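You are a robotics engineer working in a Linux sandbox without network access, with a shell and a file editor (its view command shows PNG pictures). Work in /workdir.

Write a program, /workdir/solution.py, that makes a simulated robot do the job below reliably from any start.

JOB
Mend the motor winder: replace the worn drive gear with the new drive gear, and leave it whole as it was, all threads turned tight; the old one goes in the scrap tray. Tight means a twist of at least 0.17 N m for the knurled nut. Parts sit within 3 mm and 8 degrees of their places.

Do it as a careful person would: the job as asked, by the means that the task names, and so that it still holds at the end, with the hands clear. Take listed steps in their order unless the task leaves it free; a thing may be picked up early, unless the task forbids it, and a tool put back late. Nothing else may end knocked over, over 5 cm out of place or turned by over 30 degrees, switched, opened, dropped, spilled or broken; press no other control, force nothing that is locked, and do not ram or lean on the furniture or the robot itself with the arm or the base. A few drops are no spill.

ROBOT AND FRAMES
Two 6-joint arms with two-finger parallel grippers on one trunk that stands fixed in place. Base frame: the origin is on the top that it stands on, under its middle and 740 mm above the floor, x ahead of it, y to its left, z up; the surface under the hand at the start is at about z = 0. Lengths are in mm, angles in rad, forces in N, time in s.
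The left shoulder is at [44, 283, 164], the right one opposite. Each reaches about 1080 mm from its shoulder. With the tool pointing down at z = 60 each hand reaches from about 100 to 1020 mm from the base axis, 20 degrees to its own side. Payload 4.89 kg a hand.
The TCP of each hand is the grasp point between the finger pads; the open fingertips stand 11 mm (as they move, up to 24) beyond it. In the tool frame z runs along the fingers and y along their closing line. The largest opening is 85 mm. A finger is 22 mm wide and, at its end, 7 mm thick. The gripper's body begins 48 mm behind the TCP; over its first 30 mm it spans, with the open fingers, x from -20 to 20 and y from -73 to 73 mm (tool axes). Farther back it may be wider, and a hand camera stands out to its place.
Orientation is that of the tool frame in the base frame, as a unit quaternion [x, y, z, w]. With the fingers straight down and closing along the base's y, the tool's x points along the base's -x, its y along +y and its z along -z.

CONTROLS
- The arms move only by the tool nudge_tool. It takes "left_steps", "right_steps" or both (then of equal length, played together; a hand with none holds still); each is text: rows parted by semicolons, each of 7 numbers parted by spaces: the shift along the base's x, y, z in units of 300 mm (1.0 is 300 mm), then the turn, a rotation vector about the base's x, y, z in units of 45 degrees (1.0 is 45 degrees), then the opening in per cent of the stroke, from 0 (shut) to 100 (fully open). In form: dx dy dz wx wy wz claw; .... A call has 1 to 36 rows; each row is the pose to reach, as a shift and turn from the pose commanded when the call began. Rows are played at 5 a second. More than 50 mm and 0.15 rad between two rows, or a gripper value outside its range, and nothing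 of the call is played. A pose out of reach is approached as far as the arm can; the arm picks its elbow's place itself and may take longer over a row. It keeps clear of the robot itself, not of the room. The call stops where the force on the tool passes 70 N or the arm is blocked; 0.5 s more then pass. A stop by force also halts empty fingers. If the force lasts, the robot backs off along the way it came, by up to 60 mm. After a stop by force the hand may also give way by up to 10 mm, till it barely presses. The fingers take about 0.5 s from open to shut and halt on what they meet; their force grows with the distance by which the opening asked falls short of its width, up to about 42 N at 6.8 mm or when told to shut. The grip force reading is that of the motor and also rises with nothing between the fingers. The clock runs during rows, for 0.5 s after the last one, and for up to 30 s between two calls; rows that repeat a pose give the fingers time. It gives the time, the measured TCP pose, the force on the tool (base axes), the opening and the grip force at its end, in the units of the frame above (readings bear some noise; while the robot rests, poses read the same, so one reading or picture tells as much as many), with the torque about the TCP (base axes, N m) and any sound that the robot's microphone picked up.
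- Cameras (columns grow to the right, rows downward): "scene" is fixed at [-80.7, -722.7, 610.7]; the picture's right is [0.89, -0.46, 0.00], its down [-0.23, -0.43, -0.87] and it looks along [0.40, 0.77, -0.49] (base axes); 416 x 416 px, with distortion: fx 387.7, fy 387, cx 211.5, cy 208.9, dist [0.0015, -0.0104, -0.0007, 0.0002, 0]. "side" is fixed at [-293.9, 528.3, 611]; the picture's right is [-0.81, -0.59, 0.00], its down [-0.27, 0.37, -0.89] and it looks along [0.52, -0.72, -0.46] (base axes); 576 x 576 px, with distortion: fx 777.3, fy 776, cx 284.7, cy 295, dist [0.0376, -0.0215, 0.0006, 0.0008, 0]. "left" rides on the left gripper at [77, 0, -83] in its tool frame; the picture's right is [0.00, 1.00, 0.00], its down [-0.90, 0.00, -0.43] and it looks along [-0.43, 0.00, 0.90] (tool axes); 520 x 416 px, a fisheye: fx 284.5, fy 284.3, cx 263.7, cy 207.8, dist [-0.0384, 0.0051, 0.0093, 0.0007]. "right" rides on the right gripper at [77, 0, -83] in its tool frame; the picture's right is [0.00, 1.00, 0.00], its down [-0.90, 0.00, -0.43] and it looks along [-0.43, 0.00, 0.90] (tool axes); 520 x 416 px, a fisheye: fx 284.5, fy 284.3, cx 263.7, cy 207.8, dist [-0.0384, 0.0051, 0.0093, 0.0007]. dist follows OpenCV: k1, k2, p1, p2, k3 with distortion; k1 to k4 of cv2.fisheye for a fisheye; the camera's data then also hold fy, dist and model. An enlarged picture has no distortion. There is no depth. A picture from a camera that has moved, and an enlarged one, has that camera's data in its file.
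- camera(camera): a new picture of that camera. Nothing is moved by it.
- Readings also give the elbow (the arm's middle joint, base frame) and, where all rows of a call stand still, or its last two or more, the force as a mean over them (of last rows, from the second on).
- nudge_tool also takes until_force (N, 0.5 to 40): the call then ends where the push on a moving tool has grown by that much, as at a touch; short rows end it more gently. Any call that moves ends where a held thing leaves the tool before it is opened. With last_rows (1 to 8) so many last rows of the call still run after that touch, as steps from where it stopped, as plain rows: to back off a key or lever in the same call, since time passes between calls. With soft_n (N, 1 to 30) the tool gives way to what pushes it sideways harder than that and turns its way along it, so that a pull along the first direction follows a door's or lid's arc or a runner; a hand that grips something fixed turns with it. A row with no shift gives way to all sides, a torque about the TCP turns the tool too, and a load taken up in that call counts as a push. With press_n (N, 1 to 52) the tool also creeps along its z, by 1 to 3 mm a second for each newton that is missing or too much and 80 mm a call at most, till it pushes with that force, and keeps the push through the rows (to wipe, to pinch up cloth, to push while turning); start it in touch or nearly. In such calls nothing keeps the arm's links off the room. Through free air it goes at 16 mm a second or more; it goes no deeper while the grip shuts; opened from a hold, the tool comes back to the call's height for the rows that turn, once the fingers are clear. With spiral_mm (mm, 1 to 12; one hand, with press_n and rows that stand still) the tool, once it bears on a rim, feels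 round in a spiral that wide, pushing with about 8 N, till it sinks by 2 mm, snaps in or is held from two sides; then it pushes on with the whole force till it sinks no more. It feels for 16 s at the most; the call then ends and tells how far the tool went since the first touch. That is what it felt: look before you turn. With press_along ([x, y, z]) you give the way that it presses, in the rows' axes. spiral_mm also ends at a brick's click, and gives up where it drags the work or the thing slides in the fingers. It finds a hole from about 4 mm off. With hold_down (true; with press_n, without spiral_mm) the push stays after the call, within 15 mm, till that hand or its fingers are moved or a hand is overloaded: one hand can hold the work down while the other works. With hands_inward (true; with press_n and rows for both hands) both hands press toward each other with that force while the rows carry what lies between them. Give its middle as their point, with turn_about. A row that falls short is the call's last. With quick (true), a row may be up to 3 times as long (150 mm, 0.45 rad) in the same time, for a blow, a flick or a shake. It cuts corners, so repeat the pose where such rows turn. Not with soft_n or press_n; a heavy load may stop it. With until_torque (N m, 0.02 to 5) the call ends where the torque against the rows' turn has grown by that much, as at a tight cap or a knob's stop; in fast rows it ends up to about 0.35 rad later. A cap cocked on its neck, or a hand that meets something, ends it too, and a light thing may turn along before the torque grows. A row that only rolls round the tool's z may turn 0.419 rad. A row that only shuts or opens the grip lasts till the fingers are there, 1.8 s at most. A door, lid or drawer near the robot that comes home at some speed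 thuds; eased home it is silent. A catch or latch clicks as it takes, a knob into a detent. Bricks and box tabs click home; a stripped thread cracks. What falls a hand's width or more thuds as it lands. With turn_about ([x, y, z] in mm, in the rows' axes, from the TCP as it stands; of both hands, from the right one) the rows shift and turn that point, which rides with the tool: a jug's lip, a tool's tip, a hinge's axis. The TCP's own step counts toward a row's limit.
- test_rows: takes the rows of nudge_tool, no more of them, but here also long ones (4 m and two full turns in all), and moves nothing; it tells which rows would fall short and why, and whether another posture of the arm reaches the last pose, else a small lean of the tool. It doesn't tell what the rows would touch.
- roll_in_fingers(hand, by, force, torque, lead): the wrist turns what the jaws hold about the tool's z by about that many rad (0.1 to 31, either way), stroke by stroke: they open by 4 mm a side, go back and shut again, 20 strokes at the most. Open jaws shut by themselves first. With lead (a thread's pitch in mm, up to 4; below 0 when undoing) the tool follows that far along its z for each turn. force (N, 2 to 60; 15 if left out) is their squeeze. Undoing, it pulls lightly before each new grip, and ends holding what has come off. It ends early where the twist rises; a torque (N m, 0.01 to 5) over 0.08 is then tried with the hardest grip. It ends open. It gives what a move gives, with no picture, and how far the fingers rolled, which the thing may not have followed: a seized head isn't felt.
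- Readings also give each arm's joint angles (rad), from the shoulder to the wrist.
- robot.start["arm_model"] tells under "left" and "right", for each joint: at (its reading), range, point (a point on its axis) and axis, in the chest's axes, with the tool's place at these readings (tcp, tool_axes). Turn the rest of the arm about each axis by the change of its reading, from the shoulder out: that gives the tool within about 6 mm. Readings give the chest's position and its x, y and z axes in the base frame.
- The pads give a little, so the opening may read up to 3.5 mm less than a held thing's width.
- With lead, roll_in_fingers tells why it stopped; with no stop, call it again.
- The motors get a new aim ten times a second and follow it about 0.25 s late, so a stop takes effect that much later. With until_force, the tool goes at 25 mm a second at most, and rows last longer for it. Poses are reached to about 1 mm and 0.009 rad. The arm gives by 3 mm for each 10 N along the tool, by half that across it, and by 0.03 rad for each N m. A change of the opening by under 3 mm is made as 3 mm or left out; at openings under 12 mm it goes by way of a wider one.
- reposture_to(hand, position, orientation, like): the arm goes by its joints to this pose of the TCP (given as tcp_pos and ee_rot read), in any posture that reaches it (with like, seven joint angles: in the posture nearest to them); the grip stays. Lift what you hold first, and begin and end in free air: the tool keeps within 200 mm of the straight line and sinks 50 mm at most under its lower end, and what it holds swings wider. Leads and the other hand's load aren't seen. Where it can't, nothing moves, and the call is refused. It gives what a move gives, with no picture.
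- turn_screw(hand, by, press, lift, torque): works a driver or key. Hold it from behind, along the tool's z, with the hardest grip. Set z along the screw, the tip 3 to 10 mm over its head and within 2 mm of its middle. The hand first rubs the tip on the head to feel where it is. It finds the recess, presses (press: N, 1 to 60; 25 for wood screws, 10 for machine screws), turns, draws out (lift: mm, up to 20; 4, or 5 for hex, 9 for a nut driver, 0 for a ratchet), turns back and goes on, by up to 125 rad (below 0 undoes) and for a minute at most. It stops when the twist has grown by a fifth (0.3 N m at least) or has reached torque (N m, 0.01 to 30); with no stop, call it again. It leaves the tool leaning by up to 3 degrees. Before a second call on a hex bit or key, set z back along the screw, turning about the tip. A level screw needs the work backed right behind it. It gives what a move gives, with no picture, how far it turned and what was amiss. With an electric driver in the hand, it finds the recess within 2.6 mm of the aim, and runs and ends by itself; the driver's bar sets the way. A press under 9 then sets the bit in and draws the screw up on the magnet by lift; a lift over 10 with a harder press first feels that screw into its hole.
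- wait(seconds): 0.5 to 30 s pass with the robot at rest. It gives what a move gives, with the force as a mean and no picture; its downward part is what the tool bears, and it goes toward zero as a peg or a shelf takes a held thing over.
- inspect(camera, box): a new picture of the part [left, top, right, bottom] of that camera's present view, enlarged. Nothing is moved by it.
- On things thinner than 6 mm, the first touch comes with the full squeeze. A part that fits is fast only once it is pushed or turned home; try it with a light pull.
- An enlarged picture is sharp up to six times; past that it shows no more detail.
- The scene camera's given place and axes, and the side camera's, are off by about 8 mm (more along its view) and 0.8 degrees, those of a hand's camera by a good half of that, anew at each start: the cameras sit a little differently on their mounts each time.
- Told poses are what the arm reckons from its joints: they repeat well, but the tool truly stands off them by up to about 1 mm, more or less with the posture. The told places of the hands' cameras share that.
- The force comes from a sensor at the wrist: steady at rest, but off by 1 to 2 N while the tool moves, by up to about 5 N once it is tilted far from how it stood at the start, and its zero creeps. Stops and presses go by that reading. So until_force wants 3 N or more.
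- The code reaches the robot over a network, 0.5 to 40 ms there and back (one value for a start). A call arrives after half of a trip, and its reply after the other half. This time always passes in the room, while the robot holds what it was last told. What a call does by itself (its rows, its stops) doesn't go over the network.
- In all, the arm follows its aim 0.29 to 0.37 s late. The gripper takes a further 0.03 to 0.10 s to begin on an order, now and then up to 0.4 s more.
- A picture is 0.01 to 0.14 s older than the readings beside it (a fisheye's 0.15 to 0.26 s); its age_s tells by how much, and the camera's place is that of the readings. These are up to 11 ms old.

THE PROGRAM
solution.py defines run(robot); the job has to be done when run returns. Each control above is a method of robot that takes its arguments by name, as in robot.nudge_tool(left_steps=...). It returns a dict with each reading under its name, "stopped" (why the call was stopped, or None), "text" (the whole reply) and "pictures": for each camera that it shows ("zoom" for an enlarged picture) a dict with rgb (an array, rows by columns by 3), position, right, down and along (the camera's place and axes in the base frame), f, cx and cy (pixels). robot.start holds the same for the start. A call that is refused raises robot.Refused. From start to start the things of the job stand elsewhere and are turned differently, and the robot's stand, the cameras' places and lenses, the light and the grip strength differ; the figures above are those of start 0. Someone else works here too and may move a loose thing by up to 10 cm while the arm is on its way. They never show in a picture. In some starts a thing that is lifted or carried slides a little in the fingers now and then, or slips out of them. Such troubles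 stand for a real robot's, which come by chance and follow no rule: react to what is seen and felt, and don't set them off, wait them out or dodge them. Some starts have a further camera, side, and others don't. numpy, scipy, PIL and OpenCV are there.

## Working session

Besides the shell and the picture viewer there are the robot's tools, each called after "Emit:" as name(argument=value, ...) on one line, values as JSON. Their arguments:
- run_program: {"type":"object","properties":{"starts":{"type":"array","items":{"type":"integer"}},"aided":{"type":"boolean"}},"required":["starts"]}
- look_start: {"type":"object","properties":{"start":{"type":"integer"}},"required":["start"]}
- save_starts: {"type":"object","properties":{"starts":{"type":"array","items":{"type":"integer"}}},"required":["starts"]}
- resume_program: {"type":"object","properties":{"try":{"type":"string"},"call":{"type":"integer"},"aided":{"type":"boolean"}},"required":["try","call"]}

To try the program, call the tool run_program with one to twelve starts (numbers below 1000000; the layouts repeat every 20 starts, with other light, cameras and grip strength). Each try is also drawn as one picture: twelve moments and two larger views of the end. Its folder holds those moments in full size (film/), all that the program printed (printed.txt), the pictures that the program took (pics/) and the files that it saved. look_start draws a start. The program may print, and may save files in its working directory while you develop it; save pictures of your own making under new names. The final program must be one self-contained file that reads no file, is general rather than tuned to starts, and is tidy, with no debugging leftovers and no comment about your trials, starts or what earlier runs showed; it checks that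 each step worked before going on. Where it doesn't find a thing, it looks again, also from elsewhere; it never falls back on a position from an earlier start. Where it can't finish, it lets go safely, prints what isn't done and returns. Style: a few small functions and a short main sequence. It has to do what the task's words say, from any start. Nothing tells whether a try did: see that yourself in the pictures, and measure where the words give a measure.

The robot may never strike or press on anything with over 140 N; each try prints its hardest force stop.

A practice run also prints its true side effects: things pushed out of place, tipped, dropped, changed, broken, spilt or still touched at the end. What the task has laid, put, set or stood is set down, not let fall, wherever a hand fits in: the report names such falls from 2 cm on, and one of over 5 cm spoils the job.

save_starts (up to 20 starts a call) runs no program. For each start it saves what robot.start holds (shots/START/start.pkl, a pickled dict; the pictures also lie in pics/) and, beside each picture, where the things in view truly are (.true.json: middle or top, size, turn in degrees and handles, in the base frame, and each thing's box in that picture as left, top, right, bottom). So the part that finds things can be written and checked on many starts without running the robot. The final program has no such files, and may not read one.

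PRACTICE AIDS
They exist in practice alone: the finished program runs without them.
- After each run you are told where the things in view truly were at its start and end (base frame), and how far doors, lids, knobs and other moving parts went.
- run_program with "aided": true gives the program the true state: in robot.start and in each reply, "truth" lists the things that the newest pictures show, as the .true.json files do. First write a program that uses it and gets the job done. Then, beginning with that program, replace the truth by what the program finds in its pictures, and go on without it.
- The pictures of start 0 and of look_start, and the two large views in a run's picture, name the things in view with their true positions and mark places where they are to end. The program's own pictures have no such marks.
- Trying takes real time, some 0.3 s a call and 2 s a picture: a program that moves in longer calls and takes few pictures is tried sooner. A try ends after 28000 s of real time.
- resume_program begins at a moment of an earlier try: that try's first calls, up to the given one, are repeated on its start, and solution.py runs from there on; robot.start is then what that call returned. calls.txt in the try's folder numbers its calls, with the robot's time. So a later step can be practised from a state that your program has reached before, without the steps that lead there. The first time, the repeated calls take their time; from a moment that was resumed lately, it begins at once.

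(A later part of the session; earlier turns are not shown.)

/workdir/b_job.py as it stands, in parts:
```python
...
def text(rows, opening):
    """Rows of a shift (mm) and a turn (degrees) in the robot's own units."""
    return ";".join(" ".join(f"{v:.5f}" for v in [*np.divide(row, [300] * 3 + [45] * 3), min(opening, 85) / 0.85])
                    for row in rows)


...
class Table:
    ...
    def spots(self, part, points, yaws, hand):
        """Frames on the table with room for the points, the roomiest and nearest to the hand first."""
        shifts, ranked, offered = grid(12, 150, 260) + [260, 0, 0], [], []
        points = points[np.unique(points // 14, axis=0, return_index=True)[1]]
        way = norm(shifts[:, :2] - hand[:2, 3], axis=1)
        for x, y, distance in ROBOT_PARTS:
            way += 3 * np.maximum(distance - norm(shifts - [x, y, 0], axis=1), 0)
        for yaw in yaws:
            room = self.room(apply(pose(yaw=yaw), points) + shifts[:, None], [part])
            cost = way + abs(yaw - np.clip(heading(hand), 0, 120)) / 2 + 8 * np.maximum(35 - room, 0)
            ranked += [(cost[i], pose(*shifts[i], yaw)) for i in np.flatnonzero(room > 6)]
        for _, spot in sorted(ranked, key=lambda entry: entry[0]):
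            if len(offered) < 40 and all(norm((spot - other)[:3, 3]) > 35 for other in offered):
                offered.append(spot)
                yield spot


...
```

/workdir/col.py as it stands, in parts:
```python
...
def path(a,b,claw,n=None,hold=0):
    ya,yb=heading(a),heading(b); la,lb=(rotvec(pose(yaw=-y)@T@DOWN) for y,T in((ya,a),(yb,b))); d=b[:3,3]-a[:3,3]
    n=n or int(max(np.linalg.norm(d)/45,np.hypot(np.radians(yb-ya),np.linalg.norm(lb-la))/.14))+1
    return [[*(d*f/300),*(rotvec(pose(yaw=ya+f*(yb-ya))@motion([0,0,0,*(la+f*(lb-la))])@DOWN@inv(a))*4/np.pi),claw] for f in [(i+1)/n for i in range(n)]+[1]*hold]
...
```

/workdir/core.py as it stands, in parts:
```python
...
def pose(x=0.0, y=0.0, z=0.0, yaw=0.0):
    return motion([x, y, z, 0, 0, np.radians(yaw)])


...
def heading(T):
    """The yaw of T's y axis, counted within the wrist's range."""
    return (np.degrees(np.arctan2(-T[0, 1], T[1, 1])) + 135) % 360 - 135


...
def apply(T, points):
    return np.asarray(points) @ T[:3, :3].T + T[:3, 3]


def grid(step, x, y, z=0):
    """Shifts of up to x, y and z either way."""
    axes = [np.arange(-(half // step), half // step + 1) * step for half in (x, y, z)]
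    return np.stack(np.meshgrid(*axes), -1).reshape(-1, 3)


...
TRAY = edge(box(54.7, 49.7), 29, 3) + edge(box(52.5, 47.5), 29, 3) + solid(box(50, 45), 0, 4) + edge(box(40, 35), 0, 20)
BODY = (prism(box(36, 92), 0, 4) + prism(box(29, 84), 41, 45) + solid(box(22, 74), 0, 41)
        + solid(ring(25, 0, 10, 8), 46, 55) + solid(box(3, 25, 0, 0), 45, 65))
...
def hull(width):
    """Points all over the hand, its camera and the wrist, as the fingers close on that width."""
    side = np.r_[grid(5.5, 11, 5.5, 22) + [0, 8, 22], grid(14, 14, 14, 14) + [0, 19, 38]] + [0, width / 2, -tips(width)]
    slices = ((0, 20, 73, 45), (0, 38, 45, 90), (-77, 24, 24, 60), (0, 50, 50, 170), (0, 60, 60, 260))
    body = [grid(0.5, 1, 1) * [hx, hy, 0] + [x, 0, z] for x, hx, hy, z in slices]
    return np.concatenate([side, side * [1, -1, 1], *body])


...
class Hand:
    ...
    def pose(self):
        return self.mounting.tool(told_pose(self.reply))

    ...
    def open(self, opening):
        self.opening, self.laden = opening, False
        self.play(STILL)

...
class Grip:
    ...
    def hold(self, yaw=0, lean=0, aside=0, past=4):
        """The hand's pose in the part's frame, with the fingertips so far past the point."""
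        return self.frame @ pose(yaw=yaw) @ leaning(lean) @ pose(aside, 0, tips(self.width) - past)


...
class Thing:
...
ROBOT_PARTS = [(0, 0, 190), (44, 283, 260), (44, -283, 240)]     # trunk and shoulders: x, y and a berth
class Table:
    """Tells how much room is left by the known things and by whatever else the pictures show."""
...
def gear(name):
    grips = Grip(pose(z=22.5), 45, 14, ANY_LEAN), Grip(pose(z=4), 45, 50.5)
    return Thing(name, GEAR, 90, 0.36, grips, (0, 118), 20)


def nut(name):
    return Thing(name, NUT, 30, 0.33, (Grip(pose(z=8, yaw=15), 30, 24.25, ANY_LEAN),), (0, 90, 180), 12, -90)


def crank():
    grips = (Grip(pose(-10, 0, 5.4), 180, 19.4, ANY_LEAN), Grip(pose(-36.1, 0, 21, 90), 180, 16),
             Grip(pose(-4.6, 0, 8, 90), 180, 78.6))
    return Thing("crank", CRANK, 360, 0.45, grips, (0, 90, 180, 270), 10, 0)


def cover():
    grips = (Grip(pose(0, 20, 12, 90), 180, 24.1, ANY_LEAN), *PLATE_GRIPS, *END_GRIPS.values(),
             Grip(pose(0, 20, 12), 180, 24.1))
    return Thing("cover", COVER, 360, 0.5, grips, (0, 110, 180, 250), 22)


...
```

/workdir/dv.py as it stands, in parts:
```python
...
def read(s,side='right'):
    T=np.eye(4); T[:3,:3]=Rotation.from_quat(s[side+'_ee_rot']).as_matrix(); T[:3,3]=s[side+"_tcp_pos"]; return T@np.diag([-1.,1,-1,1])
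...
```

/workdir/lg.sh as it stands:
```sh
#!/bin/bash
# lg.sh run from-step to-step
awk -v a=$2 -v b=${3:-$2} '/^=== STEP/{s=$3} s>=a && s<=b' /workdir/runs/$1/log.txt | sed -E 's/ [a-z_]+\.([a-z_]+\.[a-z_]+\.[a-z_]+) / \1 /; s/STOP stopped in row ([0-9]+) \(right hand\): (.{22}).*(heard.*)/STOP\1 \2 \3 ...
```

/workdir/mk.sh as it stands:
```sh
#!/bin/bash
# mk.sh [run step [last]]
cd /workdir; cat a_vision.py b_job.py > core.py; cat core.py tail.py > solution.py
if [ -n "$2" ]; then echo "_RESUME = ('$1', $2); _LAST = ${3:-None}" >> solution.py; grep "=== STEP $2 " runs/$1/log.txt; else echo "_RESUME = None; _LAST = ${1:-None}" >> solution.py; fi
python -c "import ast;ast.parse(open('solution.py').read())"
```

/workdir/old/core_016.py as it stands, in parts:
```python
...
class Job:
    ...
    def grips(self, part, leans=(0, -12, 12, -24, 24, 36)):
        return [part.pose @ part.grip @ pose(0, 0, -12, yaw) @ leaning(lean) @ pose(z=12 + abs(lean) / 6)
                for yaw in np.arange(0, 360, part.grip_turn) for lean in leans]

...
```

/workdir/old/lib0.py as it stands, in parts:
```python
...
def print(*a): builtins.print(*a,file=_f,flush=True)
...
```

```bash
cd /workdir && for r in 035_start287 035_start247; do echo == $r; W=150 ./lg.sh $r 3 3 | grep -v "TEST every" | tail -9; W=150 ./lg.sh $r 8 8 | grep -v "TEST every" | head -16; done; echo; W=150 ./lg.sh 035_start225 2 2 | grep -E "CHOSE|FIT" | head
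```

```text
== 035_start287
174 take.rise.go t305 202.6 32.4 150.5 y194.9 t(0.1 -0.2) F [0.1,0.6,0.0] Tz -0.02 op 23.1   
176 set_down.travel.go t308 272.5 -132.3 149.5 y150.3 t(0.2 0.2) F [0.5,0.4,-0.1] Tz -0.02 op 22.9   
177 park.set_down.feel t314 272.2 -132.0 37.2 y150.0 t(-0.1 -0.1) F [0.2,0.0,-0.7] Tz -0.01 op 22.9 {'force': 4}  
178 park.set_down.feel t316 272.5 -131.3 30.6 y150.0 t(-0.1 -0.1) F [0.0,0.0,1.3] Tz 0.0 op 22.9 {'force': 4} STOP6 the force on the tool 
179 set_down.release.open t317 272.4 -131.3 30.5 y150.0 t(-0.1 -0.1) F [-0.2,-0.6,0.5] Tz -0.01 op 35.9   
180 set_down.release.let_go t317 272.2 -132.0 55.7 y150.0 t(-0.2 -0.1) F [0.3,0.3,-0.6] Tz -0.02 op 35.9   
181 let_go.rise.go t319 271.6 -131.7 150.4 y150.0 t(-0.2 -0.1) F [0.5,0.4,0.2] Tz -0.01 op 35.9   
183 sees.look.look PIC 
    FIT NUT 0.66 272.1 -131.4 0.0 y97.7 t(0.0 -0.0)  from guess 0.8 -0.3 0.0 y-7.3 t(0.0 -0.0)  in hand -0.8 -0.7 -150.2 y-52.3 t(-0.2 0.1)
=== STEP 8 fit left nut after call 292 cpu 44
293 take.travel.go t464 203.0 -39.1 149.8 y90.0 t(0.1 0.1) F [0.3,-0.3,0.2] Tz -0.02 op 34.1   
    CHOSE of 72 272.1 -131.4 27.1 y52.7 t(0.0 -0.0) w 24.25 room -2.0 lean 0
295 go_over.travel.go t466 271.9 -131.7 150.1 y52.5 t(-0.2 -0.2) F [0.3,0.2,-0.1] Tz -0.02 op 38.0   
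297 sees.look.look PIC 
    FIT NUT 0.85 272.8 -131.4 0.0 y97.7 t(0.0 -0.0)  from guess -0.1 -0.7 0.0 y-0.0 t(-0.0 0.0)  in hand 0.2 -0.1 -150.0 y45.1 t(0.3 -0.1)
    CHOSE of 72 272.8 -131.4 27.1 y52.7 t(0.0 -0.0) w 24.25 room -2.0 lean 0
299 go_over.travel.go t468 272.6 -131.7 149.9 y52.5 t(0.2 0.1) F [0.4,0.1,0.0] Tz -0.02 op 38.0   
300 take.approach.feel t472 273.0 -131.7 77.7 y52.6 t(0.2 0.1) F [-0.1,0.3,0.9] Tz -0.01 op 38.0 {'force': 8}  
301 take.approach.feel t474 273.1 -131.5 48.9 y53.0 t(-0.3 -0.1) F [0.3,0.3,0.4] Tz 0.0 op 38.0 {'force': 8}  
303 sees.look.look PIC 
    FIT NUT 0.83 272.6 -131.6 0.0 y97.5 t(-0.0 -0.0)  from guess -0.2 0.2 0.0 y-0.2 t(-0.0 -0.0)  in hand -0.4 0.5 -48.9 y44.4 t(0.3 -0.1)
304 take.approach.feel t478 271.8 -131.4 40.9 y52.6 t(-0.3 -0.1) F [0.6,-0.4,0.8] Tz -0.01 op 38.0 {'force': 8}  
305 take.approach.feel t480 273.0 -131.6 27.3 y52.5 t(0.2 0.2) F [0.3,0.5,0.1] Tz -0.01 op 38.0 {'force': 8}  
306 shut_on.shut.open t482 273.0 -131.6 27.2 y52.5 t(0.2 0.2) F [0.7,0.4,0.2] Tz -0.01 op 23.9   
307 take.feel t484 272.9 -131.7 42.5 y52.5 t(0.2 0.2) F [0.5,0.0,0.2] Tz -0.02 op 23.9 {'force': 12}  
== 035_start247
162 take.rise.go t298 201.7 30.2 150.1 y194.7 t(-0.0 -0.3) F [0.7,-0.5,-0.6] Tz -0.02 op 23.9   
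164 set_down.travel.go t302 271.9 -131.9 150.0 y150.2 t(0.4 -0.0) F [0.3,0.8,0.0] Tz 0.01 op 23.9   
165 park.set_down.feel t308 272.4 -131.8 37.6 y150.2 t(0.2 0.3) F [0.0,0.1,0.4] Tz 0.02 op 23.9 {'force': 4}  
166 park.set_down.feel t310 272.9 -131.3 30.2 y150.2 t(-0.2 -0.1) F [1.1,0.8,1.4] Tz 0.01 op 23.9 {'force': 4} STOP7 the force on the tool 
167 set_down.release.open t311 271.9 -131.5 30.0 y150.2 t(-0.1 -0.1) F [0.1,0.1,0.2] Tz -0.01 op 35.9   
168 set_down.release.let_go t312 272.0 -131.3 55.6 y150.2 t(-0.3 0.1) F [0.5,0.4,-0.4] Tz 0.0 op 35.9   
169 let_go.rise.go t313 272.5 -131.2 149.6 y150.2 t(-0.3 0.1) F [-0.1,0.1,-0.7] Tz 0.0 op 35.9   
171 sees.look.look PIC 
    FIT NUT 0.73 273.4 -130.8 0.0 y138.2 t(0.0 -0.0)  from guess 0.4 -1.8 0.0 y3.3 t(0.0 -0.0)  in hand -1.1 -0.4 -149.4 y-12.0 t(0.1 0.2)
=== STEP 8 fit left nut after call 280 cpu 44
281 take.travel.go t462 201.8 -40.2 149.7 y89.9 t(-0.4 0.1) F [0.5,0.9,-0.6] Tz 0.02 op 34.1   
    CHOSE of 80 273.4 -130.8 27.1 y93.2 t(0.0 -0.0) w 24.25 room -1.6 lean 0
283 go_over.travel.go t464 273.3 -130.5 150.1 y92.9 t(0.2 -0.3) F [0.5,0.8,-0.3] Tz 0.02 op 38.0   
285 sees.look.look PIC 
    FIT NUT 0.75 273.3 -130.7 0.0 y138.2 t(0.0 -0.0)  from guess 0.1 -0.0 0.0 y-0.1 t(-0.0 -0.0)  in hand -0.8 -0.1 -150.1 y45.2 t(0.1 0.2)
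    CHOSE of 80 273.3 -130.7 27.1 y93.2 t(0.0 -0.0) w 24.25 room -1.6 lean 0
287 go_over.travel.go t466 273.6 -131.4 149.9 y93.4 t(-0.1 0.4) F [-0.1,0.6,-0.7] Tz 0.04 op 38.0   
288 take.approach.feel t470 273.6 -130.5 77.3 y92.9 t(-0.0 -0.2) F [0.2,0.1,0.0] Tz 0.05 op 38.0 {'force': 8}  
289 take.approach.feel t473 273.2 -130.7 49.5 y93.3 t(-0.4 0.3) F [0.2,-0.1,0.4] Tz 0.04 op 38.0 {'force': 8}  
291 sees.look.look PIC 
    FIT NUT 0.72 273.4 -130.7 0.0 y137.8 t(-0.0 -0.0)  from guess -0.1 -0.0 0.0 y-0.4 t(-0.0 -0.0)  in hand 0.2 -0.1 -49.4 y44.5 t(0.1 -0.3)
292 take.approach.feel t476 273.3 -130.7 40.9 y92.8 t(-0.3 0.3) F [0.4,-1.1,-0.3] Tz 0.02 op 38.0 {'force': 8}  
293 take.approach.feel t479 274.5 -130.4 28.3 y92.8 t(0.1 -0.2) F [2.5,0.4,2.2] Tz 0.02 op 38.0 {'force': 8}  
294 shut_on.shut.open t480 273.5 -130.6 27.5 y92.8 t(0.1 -0.2) F [0.2,0.9,0.8] Tz 0.03 op 23.9   
295 take.feel t482 273.1 -130.7 42.0 y92.8 t(0.1 -0.2) F [0.2,0.3,-0.9] Tz 0.02 op 23.9 {'force': 12}  

    CHOSE of 9 202.3 -111.7 98.1 y-15.0 t(-0.0 0.0) w 24.25 room 1.1 lean 0
    FIT NUT 0.80 202.4 -111.6 71.0 y0.0 t(-0.0 0.0)  from guess 0.1 0.1 0.0 y0.0 t(0.0 -0.0)  in hand -0.8 -0.2 -78.8 y15.1 t(0.2 0.1)
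    CHOSE of 9 202.4 -111.6 98.1 y-75.0 t(-0.0 0.0) w 24.25 room 4.3 lean 0
    FIT NUT 0.78 202.3 -111.8 71.0 y-0.1 t(-0.0 0.0)  from guess -0.1 -0.2 0.0 y-0.1 t(-0.0 -0.0)  in hand 0.9 -0.8 -49.2 y74.9 t(-0.6 -0.0)
    FIT NUT 0.76 283.7 -24.1 0.0 y128.3 t(0.0 -0.0)  from guess 0.1 -0.0 0.0 y-6.7 t(0.0 -0.0)  in hand -0.4 0.7 -149.6 y-51.4 t(0.2 0.3)
```

```bash
cd /workdir && cat > tmp_park.py <<'EOF'
import sys,glob,pickle
from core import *
import core
def load(run,step):
    n,blob=pickle.load(open(f'runs/{run}/rec.pkl','rb'))['states'][step]; st=pickle.loads(blob)
    th=dict((t.name,t) for t in (Thing("winder",BODY,360,.45),Thing("scrap tray",TRAY,180,.36),crank(),cover(),nut("right nut"),nut("left nut"),gear("worn gear"),gear("new gear")))
    for k,t in th.items(): t.pose,t.seat=st['things'][k]
    T=Table.__new__(Table); T.free=st['free']; T.things=list(th.values()); return T,th
def best(T,part,hand,extra):
    g=part.grips[0]; held=inv(g.hold())
    pts=np.concatenate([apply(held,part.shape.points),hull(g.width)]); att=pose(z=-pts[:,2].min()); pts=apply(att,pts)
    pts=pts[np.unique(pts//14,axis=0,return_index=True)[1]]
    shifts=grid(12,150,260)+[260,0,0]; way=norm(shifts[:,:2]-hand[:2,3],axis=1)
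    for x,y,d in ROBOT_PARTS: way+=3*np.maximum(d-norm(shifts-[x,y,0],axis=1),0)
    R=[]
    for yaw in range(0,181,30):
        room=T.room(apply(pose(yaw=yaw),pts)+shifts[:,None],[part])
        cost=way+abs(yaw-np.clip(heading(hand),0,120))/2+8*np.maximum(35-room,0)+extra*np.maximum(18-room,0)
        R+=[(cost[i],*shifts[i][:2],yaw,room[i]) for i in np.flatnonzero(room>6)]
    b=min(R); return b, pose(*b[1:3],0,b[3])@att@held
for r in sorted(glob.glob('runs/035_*')):
    r=r.split('/')[1]
    for extra in (0,30):
        T,th=load(r,1); out=[]
        for name,y in (('crank',0),('right nut',195),('left nut',195),('cover',90)):
            p=th[name]; b,P=best(T,p,p.seat@pose(yaw=y),extra); p.pose=P; out.append('%s(%d,%d,y%d) room %.0f'%(name[:5],*b[1:]))
        print(r[-3:],extra,' | '.join(out))
EOF
python3 tmp_park.py
```

```text
223 0 crank(344,-132,y90) room 36 | right(260,-120,y90) room 20 | left (320,204,y120) room 35 | cover(152,-72,y90) room 18
223 30 crank(344,-132,y90) room 36 | right(260,-120,y90) room 20 | left (320,204,y120) room 35 | cover(152,-72,y90) room 18
224 0 crank(344,-108,y0) room 37 | right(224,-84,y90) room 35 | left (332,132,y180) room 30 | cover(176,-72,y90) room 19
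224 30 crank(344,-108,y0) room 37 | right(224,-84,y90) room 35 | left (332,132,y180) room 30 | cover(176,-72,y90) room 19
225 0 crank(272,-192,y150) room 33 | right(284,-24,y180) room 28 | left (284,72,y180) room 32 | cover(296,192,y120) room 36
225 30 crank(272,-192,y150) room 33 | right(284,-24,y180) room 28 | left (284,72,y180) room 32 | cover(296,192,y120) room 36
226 0 crank(296,-192,y0) room 43 | right(284,-96,y180) room 31 | left (296,120,y120) room 22 | cover(308,-48,y120) room 12
226 30 crank(296,-192,y0) room 43 | right(284,-96,y180) room 31 | left (296,120,y120) room 22 | cover(296,252,y120) room 28
228 0 crank(332,-144,y30) room 40 | right(296,-36,y180) room 34 | left (320,48,y120) room 27 | cover(344,-36,y60) room 12
228 30 crank(332,-144,y30) room 40 | right(296,-36,y180) room 34 | left (320,48,y120) room 27 | cover(284,-228,y30) room 21
232 0 crank(284,-180,y0) room 29 | right(260,-144,y120) room 12 | left (296,204,y120) room 39 | cover(296,0,y90) room 15
232 30 crank(284,-180,y0) room 29 | right(272,-48,y180) room 19 | left (296,204,y120) room 39 | cover(308,84,y90) room 18
234 0 crank(284,-204,y0) room 31 | right(272,-144,y120) room 19 | left (272,-24,y180) room 20 | cover(308,-48,y90) room 7
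234 30 crank(284,-204,y0) room 31 | right(272,-144,y120) room 19 | left (272,-24,y180) room 20 | cover(308,-48,y90) room 7
236 0 crank(296,-192,y0) room 37 | right(272,-144,y120) room 19 | left (284,72,y180) room 31 | cover(308,-24,y90) room 13
236 30 crank(296,-192,y0) room 37 | right(272,-144,y120) room 19 | left (284,72,y180) room 31 | cover(308,228,y90) room 35
241 0 crank(284,96,y0) room 28 | right(260,-180,y90) room 29 | left (284,180,y60) room 37 | cover(296,-12,y90) room 13
241 30 crank(284,96,y0) room 28 | right(260,-180,y90) room 29 | left (284,180,y60) room 37 | cover(296,-12,y90) room 13
247 0 crank(332,-228,y60) room 15 | right(248,-156,y120) room 11 | left (272,-132,y150) room 6 | cover(140,72,y90) room 7
247 30 crank(344,-228,y60) room 15 | right(212,-168,y90) room 18 | left (140,84,y180) room 18 | cover(116,-120,y120) room 8
267 0 crank(284,-120,y30) room 7 | right(344,-204,y60) room 20 | left (140,84,y180) room 17 | cover(116,-120,y120) room 8
267 30 crank(344,-228,y60) room 16 | right(296,-156,y30) room 18 | left (212,-168,y90) room 20 | cover(128,96,y90) room 13
287 0 crank(344,-228,y60) room 16 | right(248,-156,y120) room 13 | left (272,-132,y150) room 6 | cover(140,72,y90) room 7
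287 30 crank(344,-228,y60) room 16 | right(212,-168,y90) room 20 | left (140,96,y180) room 20 | cover(116,-120,y120) room 8
```

```bash
cd /workdir && python3 - <<'EOF'
s=open('tmp_park.py').read()
s=s.replace("+8*np.maximum(35-room,0)+extra*np.maximum(18-room,0)","+(0.6*np.maximum(35-room,0)**2 if extra else 8*np.maximum(35-room,0))").replace("room>6","room>2")
s=s.replace("for r in sorted(glob.glob('runs/035_*')):","for r in sorted(glob.glob('runs/035_*')+glob.glob('runs/021_*')+glob.glob('runs/017_*')):").replace("for extra in (0,30):","for extra in (30,):")
s=s.replace("        T,th=load(r,1); out=[]","        try: T,th=load(r,1); out=[]\n        except Exception as e: print(r,'x'); continue")
open('tmp_park.py','w').write(s)
EOF
python3 tmp_park.py
```

```text
017_start40 x
017_start41 x
017_start42 x
017_start43 x
017_start45 x
017_start46 x
017_start48 x
017_start50 x
017_start53 x
017_start55 x
017_start57 x
017_start59 x
124 30 crank(236,-108,y60) room 37 | right(344,-84,y120) room 33 | left (332,132,y180) room 30 | cover(176,-72,y90) room 22
126 30 crank(296,-192,y0) room 33 | right(272,-144,y120) room 19 | left (308,132,y120) room 23 | cover(320,-60,y90) room 18
127 30 crank(164,-204,y30) room 28 | right(344,-204,y60) room 20 | left (128,-72,y0) room 24 | cover(116,132,y90) room 33
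128 30 crank(296,-192,y0) room 33 | right(308,-96,y180) room 29 | left (284,12,y180) room 32 | cover(332,36,y90) room 19
129 30 crank(332,-132,y30) room 34 | right(272,-204,y90) room 31 | left (284,-12,y180) room 29 | cover(344,240,y90) room 21
130 30 crank(320,-108,y0) room 25 | right(212,-72,y90) room 22 | left (176,60,y0) room 27 | cover(128,-60,y90) room 27
131 30 crank(296,-192,y0) room 33 | right(284,-12,y180) room 32 | left (284,84,y180) room 32 | cover(308,168,y120) room 31
132 30 crank(284,-216,y30) room 29 | right(260,-168,y120) room 25 | left (296,192,y120) room 32 | cover(296,-48,y90) room 13
133 30 crank(356,-84,y0) room 35 | right(236,-84,y90) room 35 | left (332,120,y180) room 29 | cover(152,-72,y90) room 27
134 30 crank(284,-204,y0) room 32 | right(236,-168,y120) room 22 | left (272,-24,y180) room 20 | cover(116,-168,y90) room 28
135 30 crank(140,-72,y0) room 31 | right(260,-168,y90) room 24 | left (176,60,y0) room 26 | cover(308,252,y0) room 35
136 30 crank(284,-204,y0) room 32 | right(236,-168,y120) room 22 | left (284,36,y180) room 29 | cover(308,228,y90) room 32
223 30 crank(356,-132,y0) room 29 | right(176,-84,y30) room 22 | left (308,204,y120) room 33 | cover(152,84,y90) room 21
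224 30 crank(344,-108,y0) room 37 | right(224,-84,y90) room 35 | left (332,132,y180) room 30 | cover(176,-72,y90) room 19
225 30 crank(320,96,y0) room 28 | right(260,-180,y120) room 29 | left (284,12,y180) room 31 | cover(308,240,y90) room 33
226 30 crank(284,-180,y0) room 32 | right(284,-84,y180) room 31 | left (296,120,y120) room 22 | cover(296,252,y120) room 28
228 30 crank(296,-180,y0) room 32 | right(296,-36,y180) room 34 | left (320,48,y120) room 27 | cover(332,-60,y60) room 14
232 30 crank(284,-180,y0) room 29 | right(272,0,y180) room 22 | left (272,156,y180) room 30 | cover(296,240,y120) room 29
234 30 crank(284,-204,y0) room 31 | right(236,-168,y120) room 22 | left (272,-24,y180) room 20 | cover(308,-72,y90) room 8
236 30 crank(296,-180,y0) room 32 | right(284,-24,y180) room 26 | left (284,72,y180) room 31 | cover(308,228,y90) room 35
241 30 crank(284,96,y0) room 28 | right(260,-180,y90) room 29 | left (284,180,y60) room 37 | cover(296,-12,y90) room 13
247 30 crank(344,-228,y60) room 15 | right(200,-168,y90) room 20 | left (140,96,y180) room 19 | cover(116,-120,y120) room 8
267 30 crank(344,-228,y60) room 16 | right(212,-168,y90) room 20 | left (296,-156,y30) room 18 | cover(128,96,y90) room 13
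287 30 crank(344,-228,y60) room 16 | right(212,-168,y90) room 20 | left (140,96,y180) room 20 | cover(116,-120,y120) room 8
```

```bash
cd /workdir && python3 - <<'EOF'
s=open('b_job.py').read()
a="+ 8 * np.maximum(35 - room, 0)\n"; assert a in s
s=s.replace(a,"+ 0.6 * np.maximum(35 - room, 0) ** 2\n")
a="np.flatnonzero(room > 6)"; assert a in s
s=s.replace(a,"np.flatnonzero(room > 3)")
open('b_job.py','w').write(s)
EOF
./mk.sh && cp core.py solution.py && cp core.py old/final_v3.py && awk 'length>120' solution.py; diff old/final_v2.py solution.py
```

```text
709,710c709,710
<             cost = way + abs(yaw - np.clip(heading(hand), 0, 120)) / 2 + 8 * np.maximum(35 - room, 0)
<             ranked += [(cost[i], pose(*shifts[i], yaw)) for i in np.flatnonzero(room > 6)]
---
>             cost = way + abs(yaw - np.clip(heading(hand), 0, 120)) / 2 + 0.6 * np.maximum(35 - room, 0) ** 2
>             ranked += [(cost[i], pose(*shifts[i], yaw)) for i in np.flatnonzero(room > 3)]
1107,1109c1107,1110
<     """The steps of the job in their order, each with its words."""
<     off = [(f"take off the {part.name}", job.bring, part, job.park) for part in (job.crank, *job.nuts, job.cover)]
<     on = [(f"fit the {part.name}", job.bring, part, job.fit) for part in (job.new, job.cover, *job.nuts, job.crank)]
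---
>     """The steps of the job, each with its words. The parts go back in reverse, so each has the room it had before."""
>     parts = [job.crank, *job.nuts, job.cover]
>     off = [(f"take off the {part.name}", job.bring, part, job.park) for part in parts]
>     on = [(f"fit the {part.name}", job.bring, part, job.fit) for part in (job.new, *parts[::-1])]
```

Emit:
run_program(starts=[307,327,300,302,305,306,309,310,311,312,314,315])

```text
start 307: the program ran to its end; ended at 762 s after 469 calls; force stops 0; side effects: none; picture: runs/036_start307/film.png
truly, at the start (base frame, mm): double gear middle [202.0, -30.0, 56.0], turned -90.0 degrees; new drive gear middle [266.0, -208.0, 22.0], turned -35.0 degrees; winder cover middle [202.0, -40.0, 76.0], turned -90.0 degrees; winder crank middle [197.0, -62.0, 104.0], turned 180.0 degrees; knurled nut middle [202.0, 32.0, 77.0], turned -90.0 degrees; knurled nut middle [202.0, -112.0, 77.0], turned -90.0 degrees; worn drive gear middle [202.0, -62.0, 77.0], turned -90.0 degrees; scrap tray top [251.0, 133.0, 4.0], turned -106.0 degrees; winder leaflet middle [427.0, 55.0, 133.0], turned -90.0 degrees; clamp bar middle [407.0, -365.0, 16.0], turned 0.0 degrees; clamp bar middle [357.0, -365.0, 16.0], turned 0.0 degrees; wing rib middle [242.0, -328.0, 18.0], turned -90.0 degrees; scrap tray middle [251.0, 133.0, 15.0], turned -106.0 degrees; root rib middle [242.0, -355.0, 18.0], turned -90.0 degrees; wing rib middle [242.0, -382.0, 18.0], turned -90.0 degrees; root rib middle [242.0, -409.0, 18.0], turned -90.0 degrees
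truly, at the end (base frame, mm): double gear middle [202.0, -30.0, 56.0], turned -90.0 degrees; new drive gear middle [202.0, -62.0, 77.0], turned -90.0 degrees; winder cover middle [202.0, -40.0, 75.0], turned -90.0 degrees; winder crank middle [198.0, -62.0, 104.0], turned -180.0 degrees; knurled nut middle [202.0, 32.0, 77.0], turned 116.0 degrees; knurled nut middle [202.0, -112.0, 77.0], turned 175.0 degrees; worn drive gear middle [250.0, 133.0, 26.0], turned -90.0 degrees; scrap tray top [251.0, 133.0, 4.0], turned -106.0 degrees; winder leaflet middle [427.0, 55.0, 133.0], turned -90.0 degrees; winding hook middle [202.0, 2.0, 38.0], turned to 0.0 degrees (shut 0.0, open 360.0); scrap tray middle [251.0, 133.0, 15.0], turned -106.0 degrees
truly, parts that move: winding hook turns from 0 (shut) to 360 (open) degrees: 0 at the start, 0 to 0 on the way, 0 at the end
The winder is mended and the worn gear is in the scrap tray.

start 327: the program ran to its end; ended at 759 s after 474 calls; force stops 0; side effects: none; picture: runs/036_start327/film.png
truly, at the start (base frame, mm): double gear middle [202.0, -30.0, 56.0], turned -90.0 degrees; new drive gear middle [266.0, -208.0, 22.0], turned -35.0 degrees; winder cover middle [202.0, -40.0, 76.0], turned -90.0 degrees; winder crank middle [197.0, -62.0, 104.0], turned 180.0 degrees; knurled nut middle [202.0, 32.0, 77.0], turned -90.0 degrees; knurled nut middle [202.0, -112.0, 77.0], turned -90.0 degrees; worn drive gear middle [202.0, -62.0, 77.0], turned -90.0 degrees; scrap tray top [251.0, 132.0, 4.0], turned -106.0 degrees; winder leaflet middle [427.0, 55.0, 133.0], turned -90.0 degrees; clamp bar middle [407.0, -365.0, 16.0], turned 0.0 degrees; clamp bar middle [357.0, -365.0,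 16.0], turned 0.0 degrees
truly, at the end (base frame, mm): double gear middle [202.0, -30.0, 56.0], turned -90.0 degrees; new drive gear middle [202.0, -62.0, 77.0], turned -90.0 degrees; winder cover middle [202.0, -40.0, 75.0], turned -90.0 degrees; winder crank middle [197.0, -62.0, 104.0], turned 180.0 degrees; knurled nut middle [202.0, 32.0, 77.0], turned 117.0 degrees; knurled nut middle [202.0, -112.0, 77.0], turned 120.0 degrees; worn drive gear middle [251.0, 133.0, 26.0], turned -90.0 degrees; scrap tray top [251.0, 132.0, 4.0], turned -106.0 degrees; winder leaflet middle [427.0, 55.0, 133.0], turned -90.0 degrees; scrap tray middle [251.0, 132.0, 15.0], turned -106.0 degrees
truly, parts that move: winding hook turns from 0 (shut) to 360 (open) degrees: 0 at the start, 0 to 0 on the way, 0 at the end
The winder is mended and the worn gear is in the scrap tray.

start 300: the program ran to its end; ended at 749 s after 478 calls; force stops 0; side effects: none; picture: runs/036_start300/film.png
truly, at the start (base frame, mm): double gear middle [202.0, -30.0, 56.0], turned -90.0 degrees; new drive gear middle [255.0, -190.0, 22.0], turned -25.0 degrees; winder cover middle [202.0, -40.0, 76.0], turned -90.0 degrees; winder crank middle [197.0, -62.0, 104.0], turned 180.0 degrees; knurled nut middle [202.0, 32.0, 77.0], turned -90.0 degrees; knurled nut middle [202.0, -112.0, 77.0], turned -90.0 degrees; worn drive gear middle [202.0, -62.0, 77.0], turned -90.0 degrees; scrap tray top [325.0, 65.0, 4.0], turned 82.0 degrees; winder leaflet middle [553.0, -70.0, 133.0], turned -90.0 degrees; clamp bar middle [407.0, -365.0, 16.0], turned 0.0 degrees; clamp bar middle [357.0, -365.0, 16.0], turned 0.0 degrees; wing rib middle [242.0, -328.0, 18.0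], turned -90.0 degrees; scrap tray middle [325.0, 65.0, 15.0], turned 82.0 degrees; root rib middle [242.0, -355.0, 18.0], turned -90.0 degrees; wing rib middle [242.0, -382.0, 18.0], turned -90.0 degrees; root rib middle [242.0, -409.0, 18.0], turned -90.0 degrees
truly, at the end (base frame, mm): double gear middle [202.0, -30.0, 56.0], turned -90.0 degrees; new drive gear middle [202.0, -62.0, 77.0], turned 0.0 degrees; winder cover middle [202.0, -40.0, 75.0], turned -91.0 degrees; winder crank middle [197.0, -62.0, 104.0], turned -180.0 degrees; knurled nut middle [202.0, 32.0, 77.0], turned 147.0 degrees; knurled nut middle [202.0, -112.0, 77.0], turned 115.0 degrees; worn drive gear middle [325.0, 65.0, 26.0], turned -90.0 degrees; scrap tray top [325.0, 65.0, 4.0], turned 82.0 degrees; scrap tray middle [325.0, 65.0, 15.0], turned 82.0 degrees; winder leaflet middle [553.0, -70.0, 133.0], turned -90.0 degrees
truly, parts that move: winding hook turns from 0 (shut) to 360 (open) degrees: 0 at the start, 0 to 0 on the way, 0 at the end
The winder is mended and the worn gear is in the scrap tray.

start 302: the program ran to its end; ended at 820 s after 497 calls; force stops 0; side effects: none; picture: runs/036_start302/film.png
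truly, at the start (base frame, mm): double gear middle [252.0, 70.0, 56.0], turned -90.0 degrees; new drive gear middle [240.0, -112.0, 22.0], turned 83.0 degrees; winder cover middle [252.0, 60.0, 76.0], turned -90.0 degrees; winder crank middle [247.0, 38.0, 104.0], turned 180.0 degrees; knurled nut middle [252.0, 132.0, 77.0], turned -90.0 degrees; knurled nut middle [252.0, -12.0, 77.0], turned -90.0 degrees; worn drive gear middle [252.0, 38.0, 77.0], turned -90.0 degrees; scrap tray top [192.0, 254.0, 4.0], turned -75.0 degrees; winder leaflet middle [528.0, 97.0, 133.0], turned -83.0 degrees; wing rib middle [292.0, -228.0, 18.0], turned -90.0 degrees; scrap tray middle [192.0, 254.0, 15.0], turned -75.0 degrees; clamp bar middle [407.0, -265.0, 16.0], turned 0.0 degrees
truly, at the end (base frame, mm): double gear middle [252.0, 70.0, 56.0], turned -84.0 degrees; new drive gear middle [252.0, 38.0, 77.0], turned 87.0 degrees; winder cover middle [252.0, 60.0, 75.0], turned -90.0 degrees; winder crank middle [247.0, 38.0, 104.0], turned -180.0 degrees; knurled nut middle [252.0, 132.0, 77.0], turned -156.0 degrees; knurled nut middle [252.0, -12.0, 77.0], turned 151.0 degrees; worn drive gear middle [197.0, 254.0, 26.0], turned 0.0 degrees; scrap tray top [192.0, 254.0, 4.0], turned -75.0 degrees; winder leaflet middle [528.0, 97.0, 133.0], turned -83.0 degrees
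truly, parts that move: winding hook turns from 0 (shut) to 360 (open) degrees: 0 at the start, -11.5 to 0 on the way, -11.5 at the end
Trying again: the part slipped out of the fingers.
The winder is mended and the worn gear is in the scrap tray.

start 305: the program ran to its end; ended at 829 s after 492 calls; force stops 0; side effects: none; picture: runs/036_start305/film.png
truly, at the start (base frame, mm): double gear middle [202.0, -30.0, 56.0], turned -90.0 degrees; new drive gear middle [361.0, -200.0, 22.0], turned 74.0 degrees; winder cover middle [202.0, -40.0, 76.0], turned -90.0 degrees; winder crank middle [197.0, -62.0, 104.0], turned 180.0 degrees; knurled nut middle [202.0, 32.0, 77.0], turned -90.0 degrees; knurled nut middle [202.0, -112.0, 77.0], turned -90.0 degrees; worn drive gear middle [202.0, -62.0, 77.0], turned -90.0 degrees; scrap tray top [130.0, 104.0, 4.0], turned -117.0 degrees; winder leaflet middle [493.0, 65.0, 133.0], turned -94.0 degrees; clamp bar middle [407.0, -365.0, 16.0], turned 0.0 degrees; clamp bar middle [357.0, -365.0, 16.0], turned 0.0 degrees; wing rib middle [242.0, -328.0, 18.0], turned -90.0 degrees; root rib middle [242.0, -355.0, 18.0], turned -90.0 degrees
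truly, at the end (base frame, mm): double gear middle [202.0, -30.0, 56.0], turned -90.0 degrees; new drive gear middle [202.0, -62.0, 77.0], turned 90.0 degrees; winder cover middle [202.0, -40.0, 75.0], turned -91.0 degrees; winder crank middle [198.0, -62.0, 104.0], turned 180.0 degrees; knurled nut middle [202.0, 32.0, 77.0], turned -127.0 degrees; knurled nut middle [202.0, -112.0, 77.0], turned 143.0 degrees; worn drive gear middle [130.0, 104.0, 26.0], turned -90.0 degrees; scrap tray top [130.0, 104.0, 4.0], turned -117.0 degrees; winder leaflet middle [493.0, 65.0, 133.0], turned -94.0 degrees; scrap tray middle [130.0, 104.0, 15.0], turned -117.0 degrees
truly, parts that move: winding hook turns from 0 (shut) to 360 (open) degrees: 0 at the start, 0 to 0 on the way, 0 at the end
Trying again: the part slipped out of the fingers.
The winder is mended and the worn gear is in the scrap tray.

start 306: the program ran to its end; ended at 912 s after 509 calls; force stops 0; side effects: none; picture: runs/036_start306/film.png
truly, at the start (base frame, mm): double gear middle [202.0, -30.0, 56.0], turned -90.0 degrees; new drive gear middle [299.0, 51.0, 22.0], turned -146.0 degrees; winder cover middle [202.0, -40.0, 76.0], turned -90.0 degrees; winder crank middle [197.0, -62.0, 104.0], turned 180.0 degrees; knurled nut middle [202.0, 32.0, 77.0], turned -90.0 degrees; knurled nut middle [202.0, -112.0, 77.0], turned -90.0 degrees; worn drive gear middle [202.0, -62.0, 77.0], turned -90.0 degrees; scrap tray top [165.0, 161.0, 4.0], turned -68.0 degrees; winder leaflet middle [488.0, 52.0, 133.0], turned -88.0 degrees; clamp bar middle [407.0, -365.0, 16.0], turned 0.0 degrees; clamp bar middle [357.0, -365.0, 16.0], turned 0.0 degrees; wing rib middle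 [242.0, -328.0, 18.0], turned -90.0 degrees; root rib middle [242.0, -355.0, 18.0], turned -90.0 degrees; wing rib middle [242.0, -382.0, 18.0], turned -90.0 degrees; root rib middle [242.0, -409.0, 18.0], turned -90.0 degrees
truly, at the end (base frame, mm): double gear middle [202.0, -30.0, 56.0], turned -90.0 degrees; new drive gear middle [202.0, -62.0, 77.0], turned 180.0 degrees; winder cover middle [202.0, -39.0, 75.0], turned -90.0 degrees; winder crank middle [197.0, -62.0, 104.0], turned -180.0 degrees; knurled nut middle [202.0, 32.0, 77.0], turned 119.0 degrees; knurled nut middle [202.0, -112.0, 77.0], turned 143.0 degrees; worn drive gear middle [165.0, 161.0, 26.0], turned -51.0 degrees; scrap tray top [165.0, 161.0, 4.0], turned -68.0 degrees; winder leaflet middle [488.0, 52.0, 133.0], turned -88.0 degrees; scrap tray middle [165.0, 161.0, 15.0], turned -68.0 degrees
truly, parts that move: winding hook turns from 0 (shut) to 360 (open) degrees: 0 at the start, 0 to 0 on the way, 0 at the end
Trying again: the cover is not where it should be.
The winder is mended and the worn gear is in the scrap tray.

start 309: the program ran to its end; ended at 779 s after 499 calls; force stops 0; side effects: none; picture: runs/036_start309/film.png
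truly, at the start (base frame, mm): double gear middle [202.0, -30.0, 56.0], turned -90.0 degrees; new drive gear middle [346.0, 59.0, 22.0], turned -152.0 degrees; winder cover middle [202.0, -40.0, 76.0], turned -90.0 degrees; winder crank middle [197.0, -62.0, 104.0], turned 180.0 degrees; knurled nut middle [202.0, 32.0, 77.0], turned -90.0 degrees; knurled nut middle [202.0, -112.0, 77.0], turned -90.0 degrees; worn drive gear middle [202.0, -62.0, 77.0], turned -90.0 degrees; scrap tray top [210.0, 157.0, 4.0], turned -38.0 degrees; winder leaflet middle [527.0, 38.0, 133.0], turned -87.0 degrees; clamp bar middle [407.0, -365.0, 16.0], turned 0.0 degrees; clamp bar middle [357.0, -365.0, 16.0], turned 0.0 degrees
truly, at the end (base frame, mm): double gear middle [202.0, -30.0, 56.0], turned -90.0 degrees; new drive gear middle [202.0, -62.0, 77.0], turned -90.0 degrees; winder cover middle [202.0, -39.0, 75.0], turned -90.0 degrees; winder crank middle [198.0, -62.0, 104.0], turned 180.0 degrees; knurled nut middle [202.0, 32.0, 77.0], turned 106.0 degrees; knurled nut middle [202.0, -112.0, 77.0], turned -154.0 degrees; worn drive gear middle [210.0, 156.0, 26.0], turned -90.0 degrees; scrap tray top [210.0, 157.0, 4.0], turned -38.0 degrees; winder leaflet middle [527.0, 38.0, 133.0], turned -87.0 degrees; scrap tray middle [210.0, 157.0, 15.0], turned -38.0 degrees
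truly, parts that move: winding hook turns from 0 (shut) to 360 (open) degrees: 0 at the start, 0 to 0 on the way, 0 at the end
Trying again: the new gear is not where it should be.
The winder is mended and the worn gear is in the scrap tray.

start 310: the program ran to its end; ended at 768 s after 469 calls; force stops 0; side effects: none; picture: runs/036_start310/film.png
truly, at the start (base frame, mm): double gear middle [252.0, 70.0, 56.0], turned -90.0 degrees; new drive gear middle [221.0, -132.0, 22.0], turned -168.0 degrees; winder cover middle [252.0, 60.0, 76.0], turned -90.0 degrees; winder crank middle [247.0, 38.0, 104.0], turned 180.0 degrees; knurled nut middle [252.0, 132.0, 77.0], turned -90.0 degrees; knurled nut middle [252.0, -12.0, 77.0], turned -90.0 degrees; worn drive gear middle [252.0, 38.0, 77.0], turned -90.0 degrees; scrap tray top [297.0, 234.0, 4.0], turned 145.0 degrees; winder leaflet middle [510.0, 98.0, 133.0], turned -96.0 degrees; scrap tray middle [297.0, 234.0, 15.0], turned 145.0 degrees; wing rib middle [292.0, -228.0, 18.0], turned -90.0 degrees; clamp bar middle [407.0, -265.0, 16.0], turned 0.0 degrees; root rib middle [292.0, -255.0, 18.0], turned -90.0 degrees
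truly, at the end (base frame, mm): double gear middle [252.0, 70.0, 56.0], turned -90.0 degrees; new drive gear middle [252.0, 38.0, 77.0], turned -180.0 degrees; winder cover middle [252.0, 60.0, 75.0], turned -90.0 degrees; winder crank middle [247.0, 38.0, 104.0], turned 180.0 degrees; knurled nut middle [252.0, 132.0, 77.0], turned -158.0 degrees; knurled nut middle [252.0, -12.0, 77.0], turned 151.0 degrees; worn drive gear middle [297.0, 235.0, 26.0], turned -91.0 degrees; scrap tray top [297.0, 234.0, 4.0], turned 145.0 degrees; winder leaflet middle [510.0, 98.0, 133.0], turned -96.0 degrees
truly, parts that move: winding hook turns from 0 (shut) to 360 (open) degrees: 0 at the start, 0 to 0 on the way, 0 at the end
The winder is mended and the worn gear is in the scrap tray.

start 311: the program ran to its end; ended at 766 s after 478 calls; force stops 0; side effects: none; picture: runs/036_start311/film.png
truly, at the start (base frame, mm): double gear middle [202.0, -30.0, 56.0], turned -90.0 degrees; new drive gear middle [110.0, -11.0, 22.0], turned 138.0 degrees; winder cover middle [202.0, -40.0, 76.0], turned -90.0 degrees; winder crank middle [197.0, -62.0, 104.0], turned 180.0 degrees; knurled nut middle [202.0, 32.0, 77.0], turned -90.0 degrees; knurled nut middle [202.0, -112.0, 77.0], turned -90.0 degrees; worn drive gear middle [202.0, -62.0, 77.0], turned -90.0 degrees; scrap tray top [124.0, 154.0, 4.0], turned -81.0 degrees; winder leaflet middle [497.0, 81.0, 133.0], turned -89.0 degrees; clamp bar middle [407.0, -365.0, 16.0], turned 0.0 degrees
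truly, at the end (base frame, mm): double gear middle [202.0, -30.0, 56.0], turned -90.0 degrees; new drive gear middle [202.0, -62.0, 77.0], turned 0.0 degrees; winder cover middle [201.0, -40.0, 75.0], turned -90.0 degrees; winder crank middle [197.0, -62.0, 104.0], turned 180.0 degrees; knurled nut middle [202.0, 32.0, 77.0], turned 147.0 degrees; knurled nut middle [202.0, -112.0, 77.0], turned 149.0 degrees; worn drive gear middle [123.0, 154.0, 26.0], turned -45.0 degrees; scrap tray top [124.0, 154.0, 4.0], turned -81.0 degrees; winder leaflet middle [497.0, 81.0, 133.0], turned -89.0 degrees; scrap tray middle [124.0, 154.0, 15.0], turned -81.0 degrees
truly, parts that move: winding hook turns from 0 (shut) to 360 (open) degrees: 0 at the start, 0 to 0 on the way, 0 at the end
The winder is mended and the worn gear is in the scrap tray.

start 312: the program ran to its end; ended at 736 s after 462 calls; force stops 0; side effects: none; picture: runs/036_start312/film.png
truly, at the start (base frame, mm): double gear middle [202.0, -30.0, 56.0], turned -90.0 degrees; new drive gear middle [79.0, -72.0, 22.0], turned -157.0 degrees; winder cover middle [202.0, -40.0, 76.0], turned -90.0 degrees; winder crank middle [197.0, -62.0, 104.0], turned 180.0 degrees; knurled nut middle [202.0, 32.0, 77.0], turned -90.0 degrees; knurled nut middle [202.0, -112.0, 77.0], turned -90.0 degrees; worn drive gear middle [202.0, -62.0, 77.0], turned -90.0 degrees; scrap tray top [143.0, 125.0, 4.0], turned -68.0 degrees; winder leaflet middle [468.0, -45.0, 133.0], turned -95.0 degrees; clamp bar middle [407.0, -365.0, 16.0], turned 0.0 degrees; clamp bar middle [357.0, -365.0, 16.0], turned 0.0 degrees; wing rib middle [242.0, -328.0, 18.0], turned -90.0 degrees; root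 rib middle [242.0, -355.0, 18.0], turned -90.0 degrees; wing rib middle [242.0, -382.0, 18.0], turned -90.0 degrees; root rib middle [242.0, -409.0, 18.0], turned -90.0 degrees; wing rib middle [242.0, -436.0, 18.0], turned -90.0 degrees
truly, at the end (base frame, mm): double gear middle [202.0, -30.0, 56.0], turned -90.0 degrees; new drive gear middle [202.0, -62.0, 77.0], turned 180.0 degrees; winder cover middle [202.0, -40.0, 75.0], turned -90.0 degrees; winder crank middle [197.0, -62.0, 104.0], turned 180.0 degrees; knurled nut middle [202.0, 32.0, 77.0], turned -95.0 degrees; knurled nut middle [202.0, -112.0, 77.0], turned 173.0 degrees; worn drive gear middle [143.0, 125.0, 26.0], turned -90.0 degrees; scrap tray top [143.0, 125.0, 4.0], turned -68.0 degrees; winder leaflet middle [468.0, -45.0, 133.0], turned -95.0 degrees; scrap tray middle [143.0, 125.0, 15.0], turned -68.0 degrees
truly, parts that move: winding hook turns from 0 (shut) to 360 (open) degrees: 0 at the start, 0 to 0 on the way, 0 at the end
The winder is mended and the worn gear is in the scrap tray.

start 314: the program ran to its end; ended at 724 s after 469 calls; force stops 0; side effects: none; picture: runs/036_start314/film.png
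truly, at the start (base frame, mm): double gear middle [202.0, -30.0, 56.0], turned -90.0 degrees; new drive gear middle [302.0, 54.0, 22.0], turned 56.0 degrees; winder cover middle [202.0, -40.0, 76.0], turned -90.0 degrees; winder crank middle [197.0, -62.0, 104.0], turned 180.0 degrees; knurled nut middle [202.0, 32.0, 77.0], turned -90.0 degrees; knurled nut middle [202.0, -112.0, 77.0], turned -90.0 degrees; worn drive gear middle [202.0, -62.0, 77.0], turned -90.0 degrees; scrap tray top [254.0, 181.0, 4.0], turned -69.0 degrees; winder leaflet middle [478.0, -28.0, 133.0], turned -96.0 degrees; clamp bar middle [407.0, -365.0, 16.0], turned 0.0 degrees; clamp bar middle [357.0, -365.0, 16.0], turned 0.0 degrees
truly, at the end (base frame, mm): double gear middle [202.0, -30.0, 56.0], turned -90.0 degrees; new drive gear middle [202.0, -62.0, 77.0], turned 90.0 degrees; winder cover middle [202.0, -40.0, 75.0], turned -90.0 degrees; winder crank middle [197.0, -62.0, 104.0], turned -180.0 degrees; knurled nut middle [202.0, 32.0, 77.0], turned 141.0 degrees; knurled nut middle [202.0, -112.0, 77.0], turned 155.0 degrees; worn drive gear middle [254.0, 182.0, 26.0], turned -90.0 degrees; scrap tray top [254.0, 181.0, 4.0], turned -69.0 degrees; winder leaflet middle [478.0, -28.0, 133.0], turned -96.0 degrees; scrap tray middle [254.0, 181.0, 15.0], turned -69.0 degrees
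truly, parts that move: winding hook turns from 0 (shut) to 360 (open) degrees: 0 at the start, 0 to 0 on the way, 0 at the end
The winder is mended and the worn gear is in the scrap tray.

start 315: the program ran to its end; ended at 764 s after 474 calls; force stops 0; side effects: none; picture: runs/036_start315/film.png
truly, at the start (base frame, mm): double gear middle [252.0, -30.0, 56.0], turned -90.0 degrees; new drive gear middle [334.0, -229.0, 22.0], turned 173.0 degrees; winder cover middle [252.0, -40.0, 76.0], turned -90.0 degrees; winder crank middle [247.0, -62.0, 104.0], turned 180.0 degrees; knurled nut middle [252.0, 32.0, 77.0], turned -90.0 degrees; knurled nut middle [252.0, -112.0, 77.0], turned -90.0 degrees; worn drive gear middle [252.0, -62.0, 77.0], turned -90.0 degrees; scrap tray top [290.0, 119.0, 4.0], turned -7.0 degrees; winder leaflet middle [497.0, 19.0, 133.0], turned -95.0 degrees; clamp bar middle [457.0, -365.0, 16.0], turned 0.0 degrees; clamp bar middle [407.0, -365.0, 16.0], turned 0.0 degrees; wing rib middle [292.0, -328.0, 18.0], turned -90.0 degrees; root rib middle [292.0, -355.0, 18.0], turned -90.0 degrees; wing rib middle [292.0, -382.0, 18.0], turned -90.0 degrees; root rib middle [292.0, -409.0, 18.0], turned -90.0 degrees; scrap tray middle [290.0, 119.0, 15.0], turned -7.0 degrees
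truly, at the end (base frame, mm): double gear middle [252.0, -30.0, 56.0], turned -90.0 degrees; new drive gear middle [252.0, -62.0, 77.0], turned -180.0 degrees; winder cover middle [252.0, -40.0, 75.0], turned -90.0 degrees; winder crank middle [248.0, -62.0, 104.0], turned -180.0 degrees; knurled nut middle [252.0, 32.0, 77.0], turned 120.0 degrees; knurled nut middle [252.0, -112.0, 77.0], turned 117.0 degrees; worn drive gear middle [289.0, 119.0, 26.0], turned -90.0 degrees; scrap tray top [290.0, 119.0, 4.0], turned -7.0 degrees; winder leaflet middle [497.0, 19.0, 133.0], turned -95.0 degrees; scrap tray middle [290.0, 119.0, 15.0], turned -7.0 degrees
truly, parts that move: winding hook turns from 0 (shut) to 360 (open) degrees: 0 at the start, 0 to 0 on the way, 0 at the end
The winder is mended and the worn gear is in the scrap tray.
```

```bash
cd /workdir && cat > sheet.py <<'EOF'
import sys,glob,os
from PIL import Image, ImageDraw
run,a,b=sys.argv[1],int(sys.argv[2]),int(sys.argv[3])
sel=sorted(glob.glob(f'runs/{run}/pics/*_zoom.png'))[a:b]
W=Image.new('RGB',(150*12,150*((len(sel)+11)//12)))
for i,f in enumerate(sel):
    m=Image.open(f).resize((150,150)); ImageDraw.Draw(m).text((2,2),os.path.basename(f)[:3],fill=(255,255,0)); W.paste(m,(150*(i%12),150*(i//12)))
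W.save(f'tmp_{run}.png')
EOF
python3 sheet.py 036_start306 8 80; python3 sheet.py 036_start302 8 80
```

```text
(no output)
```

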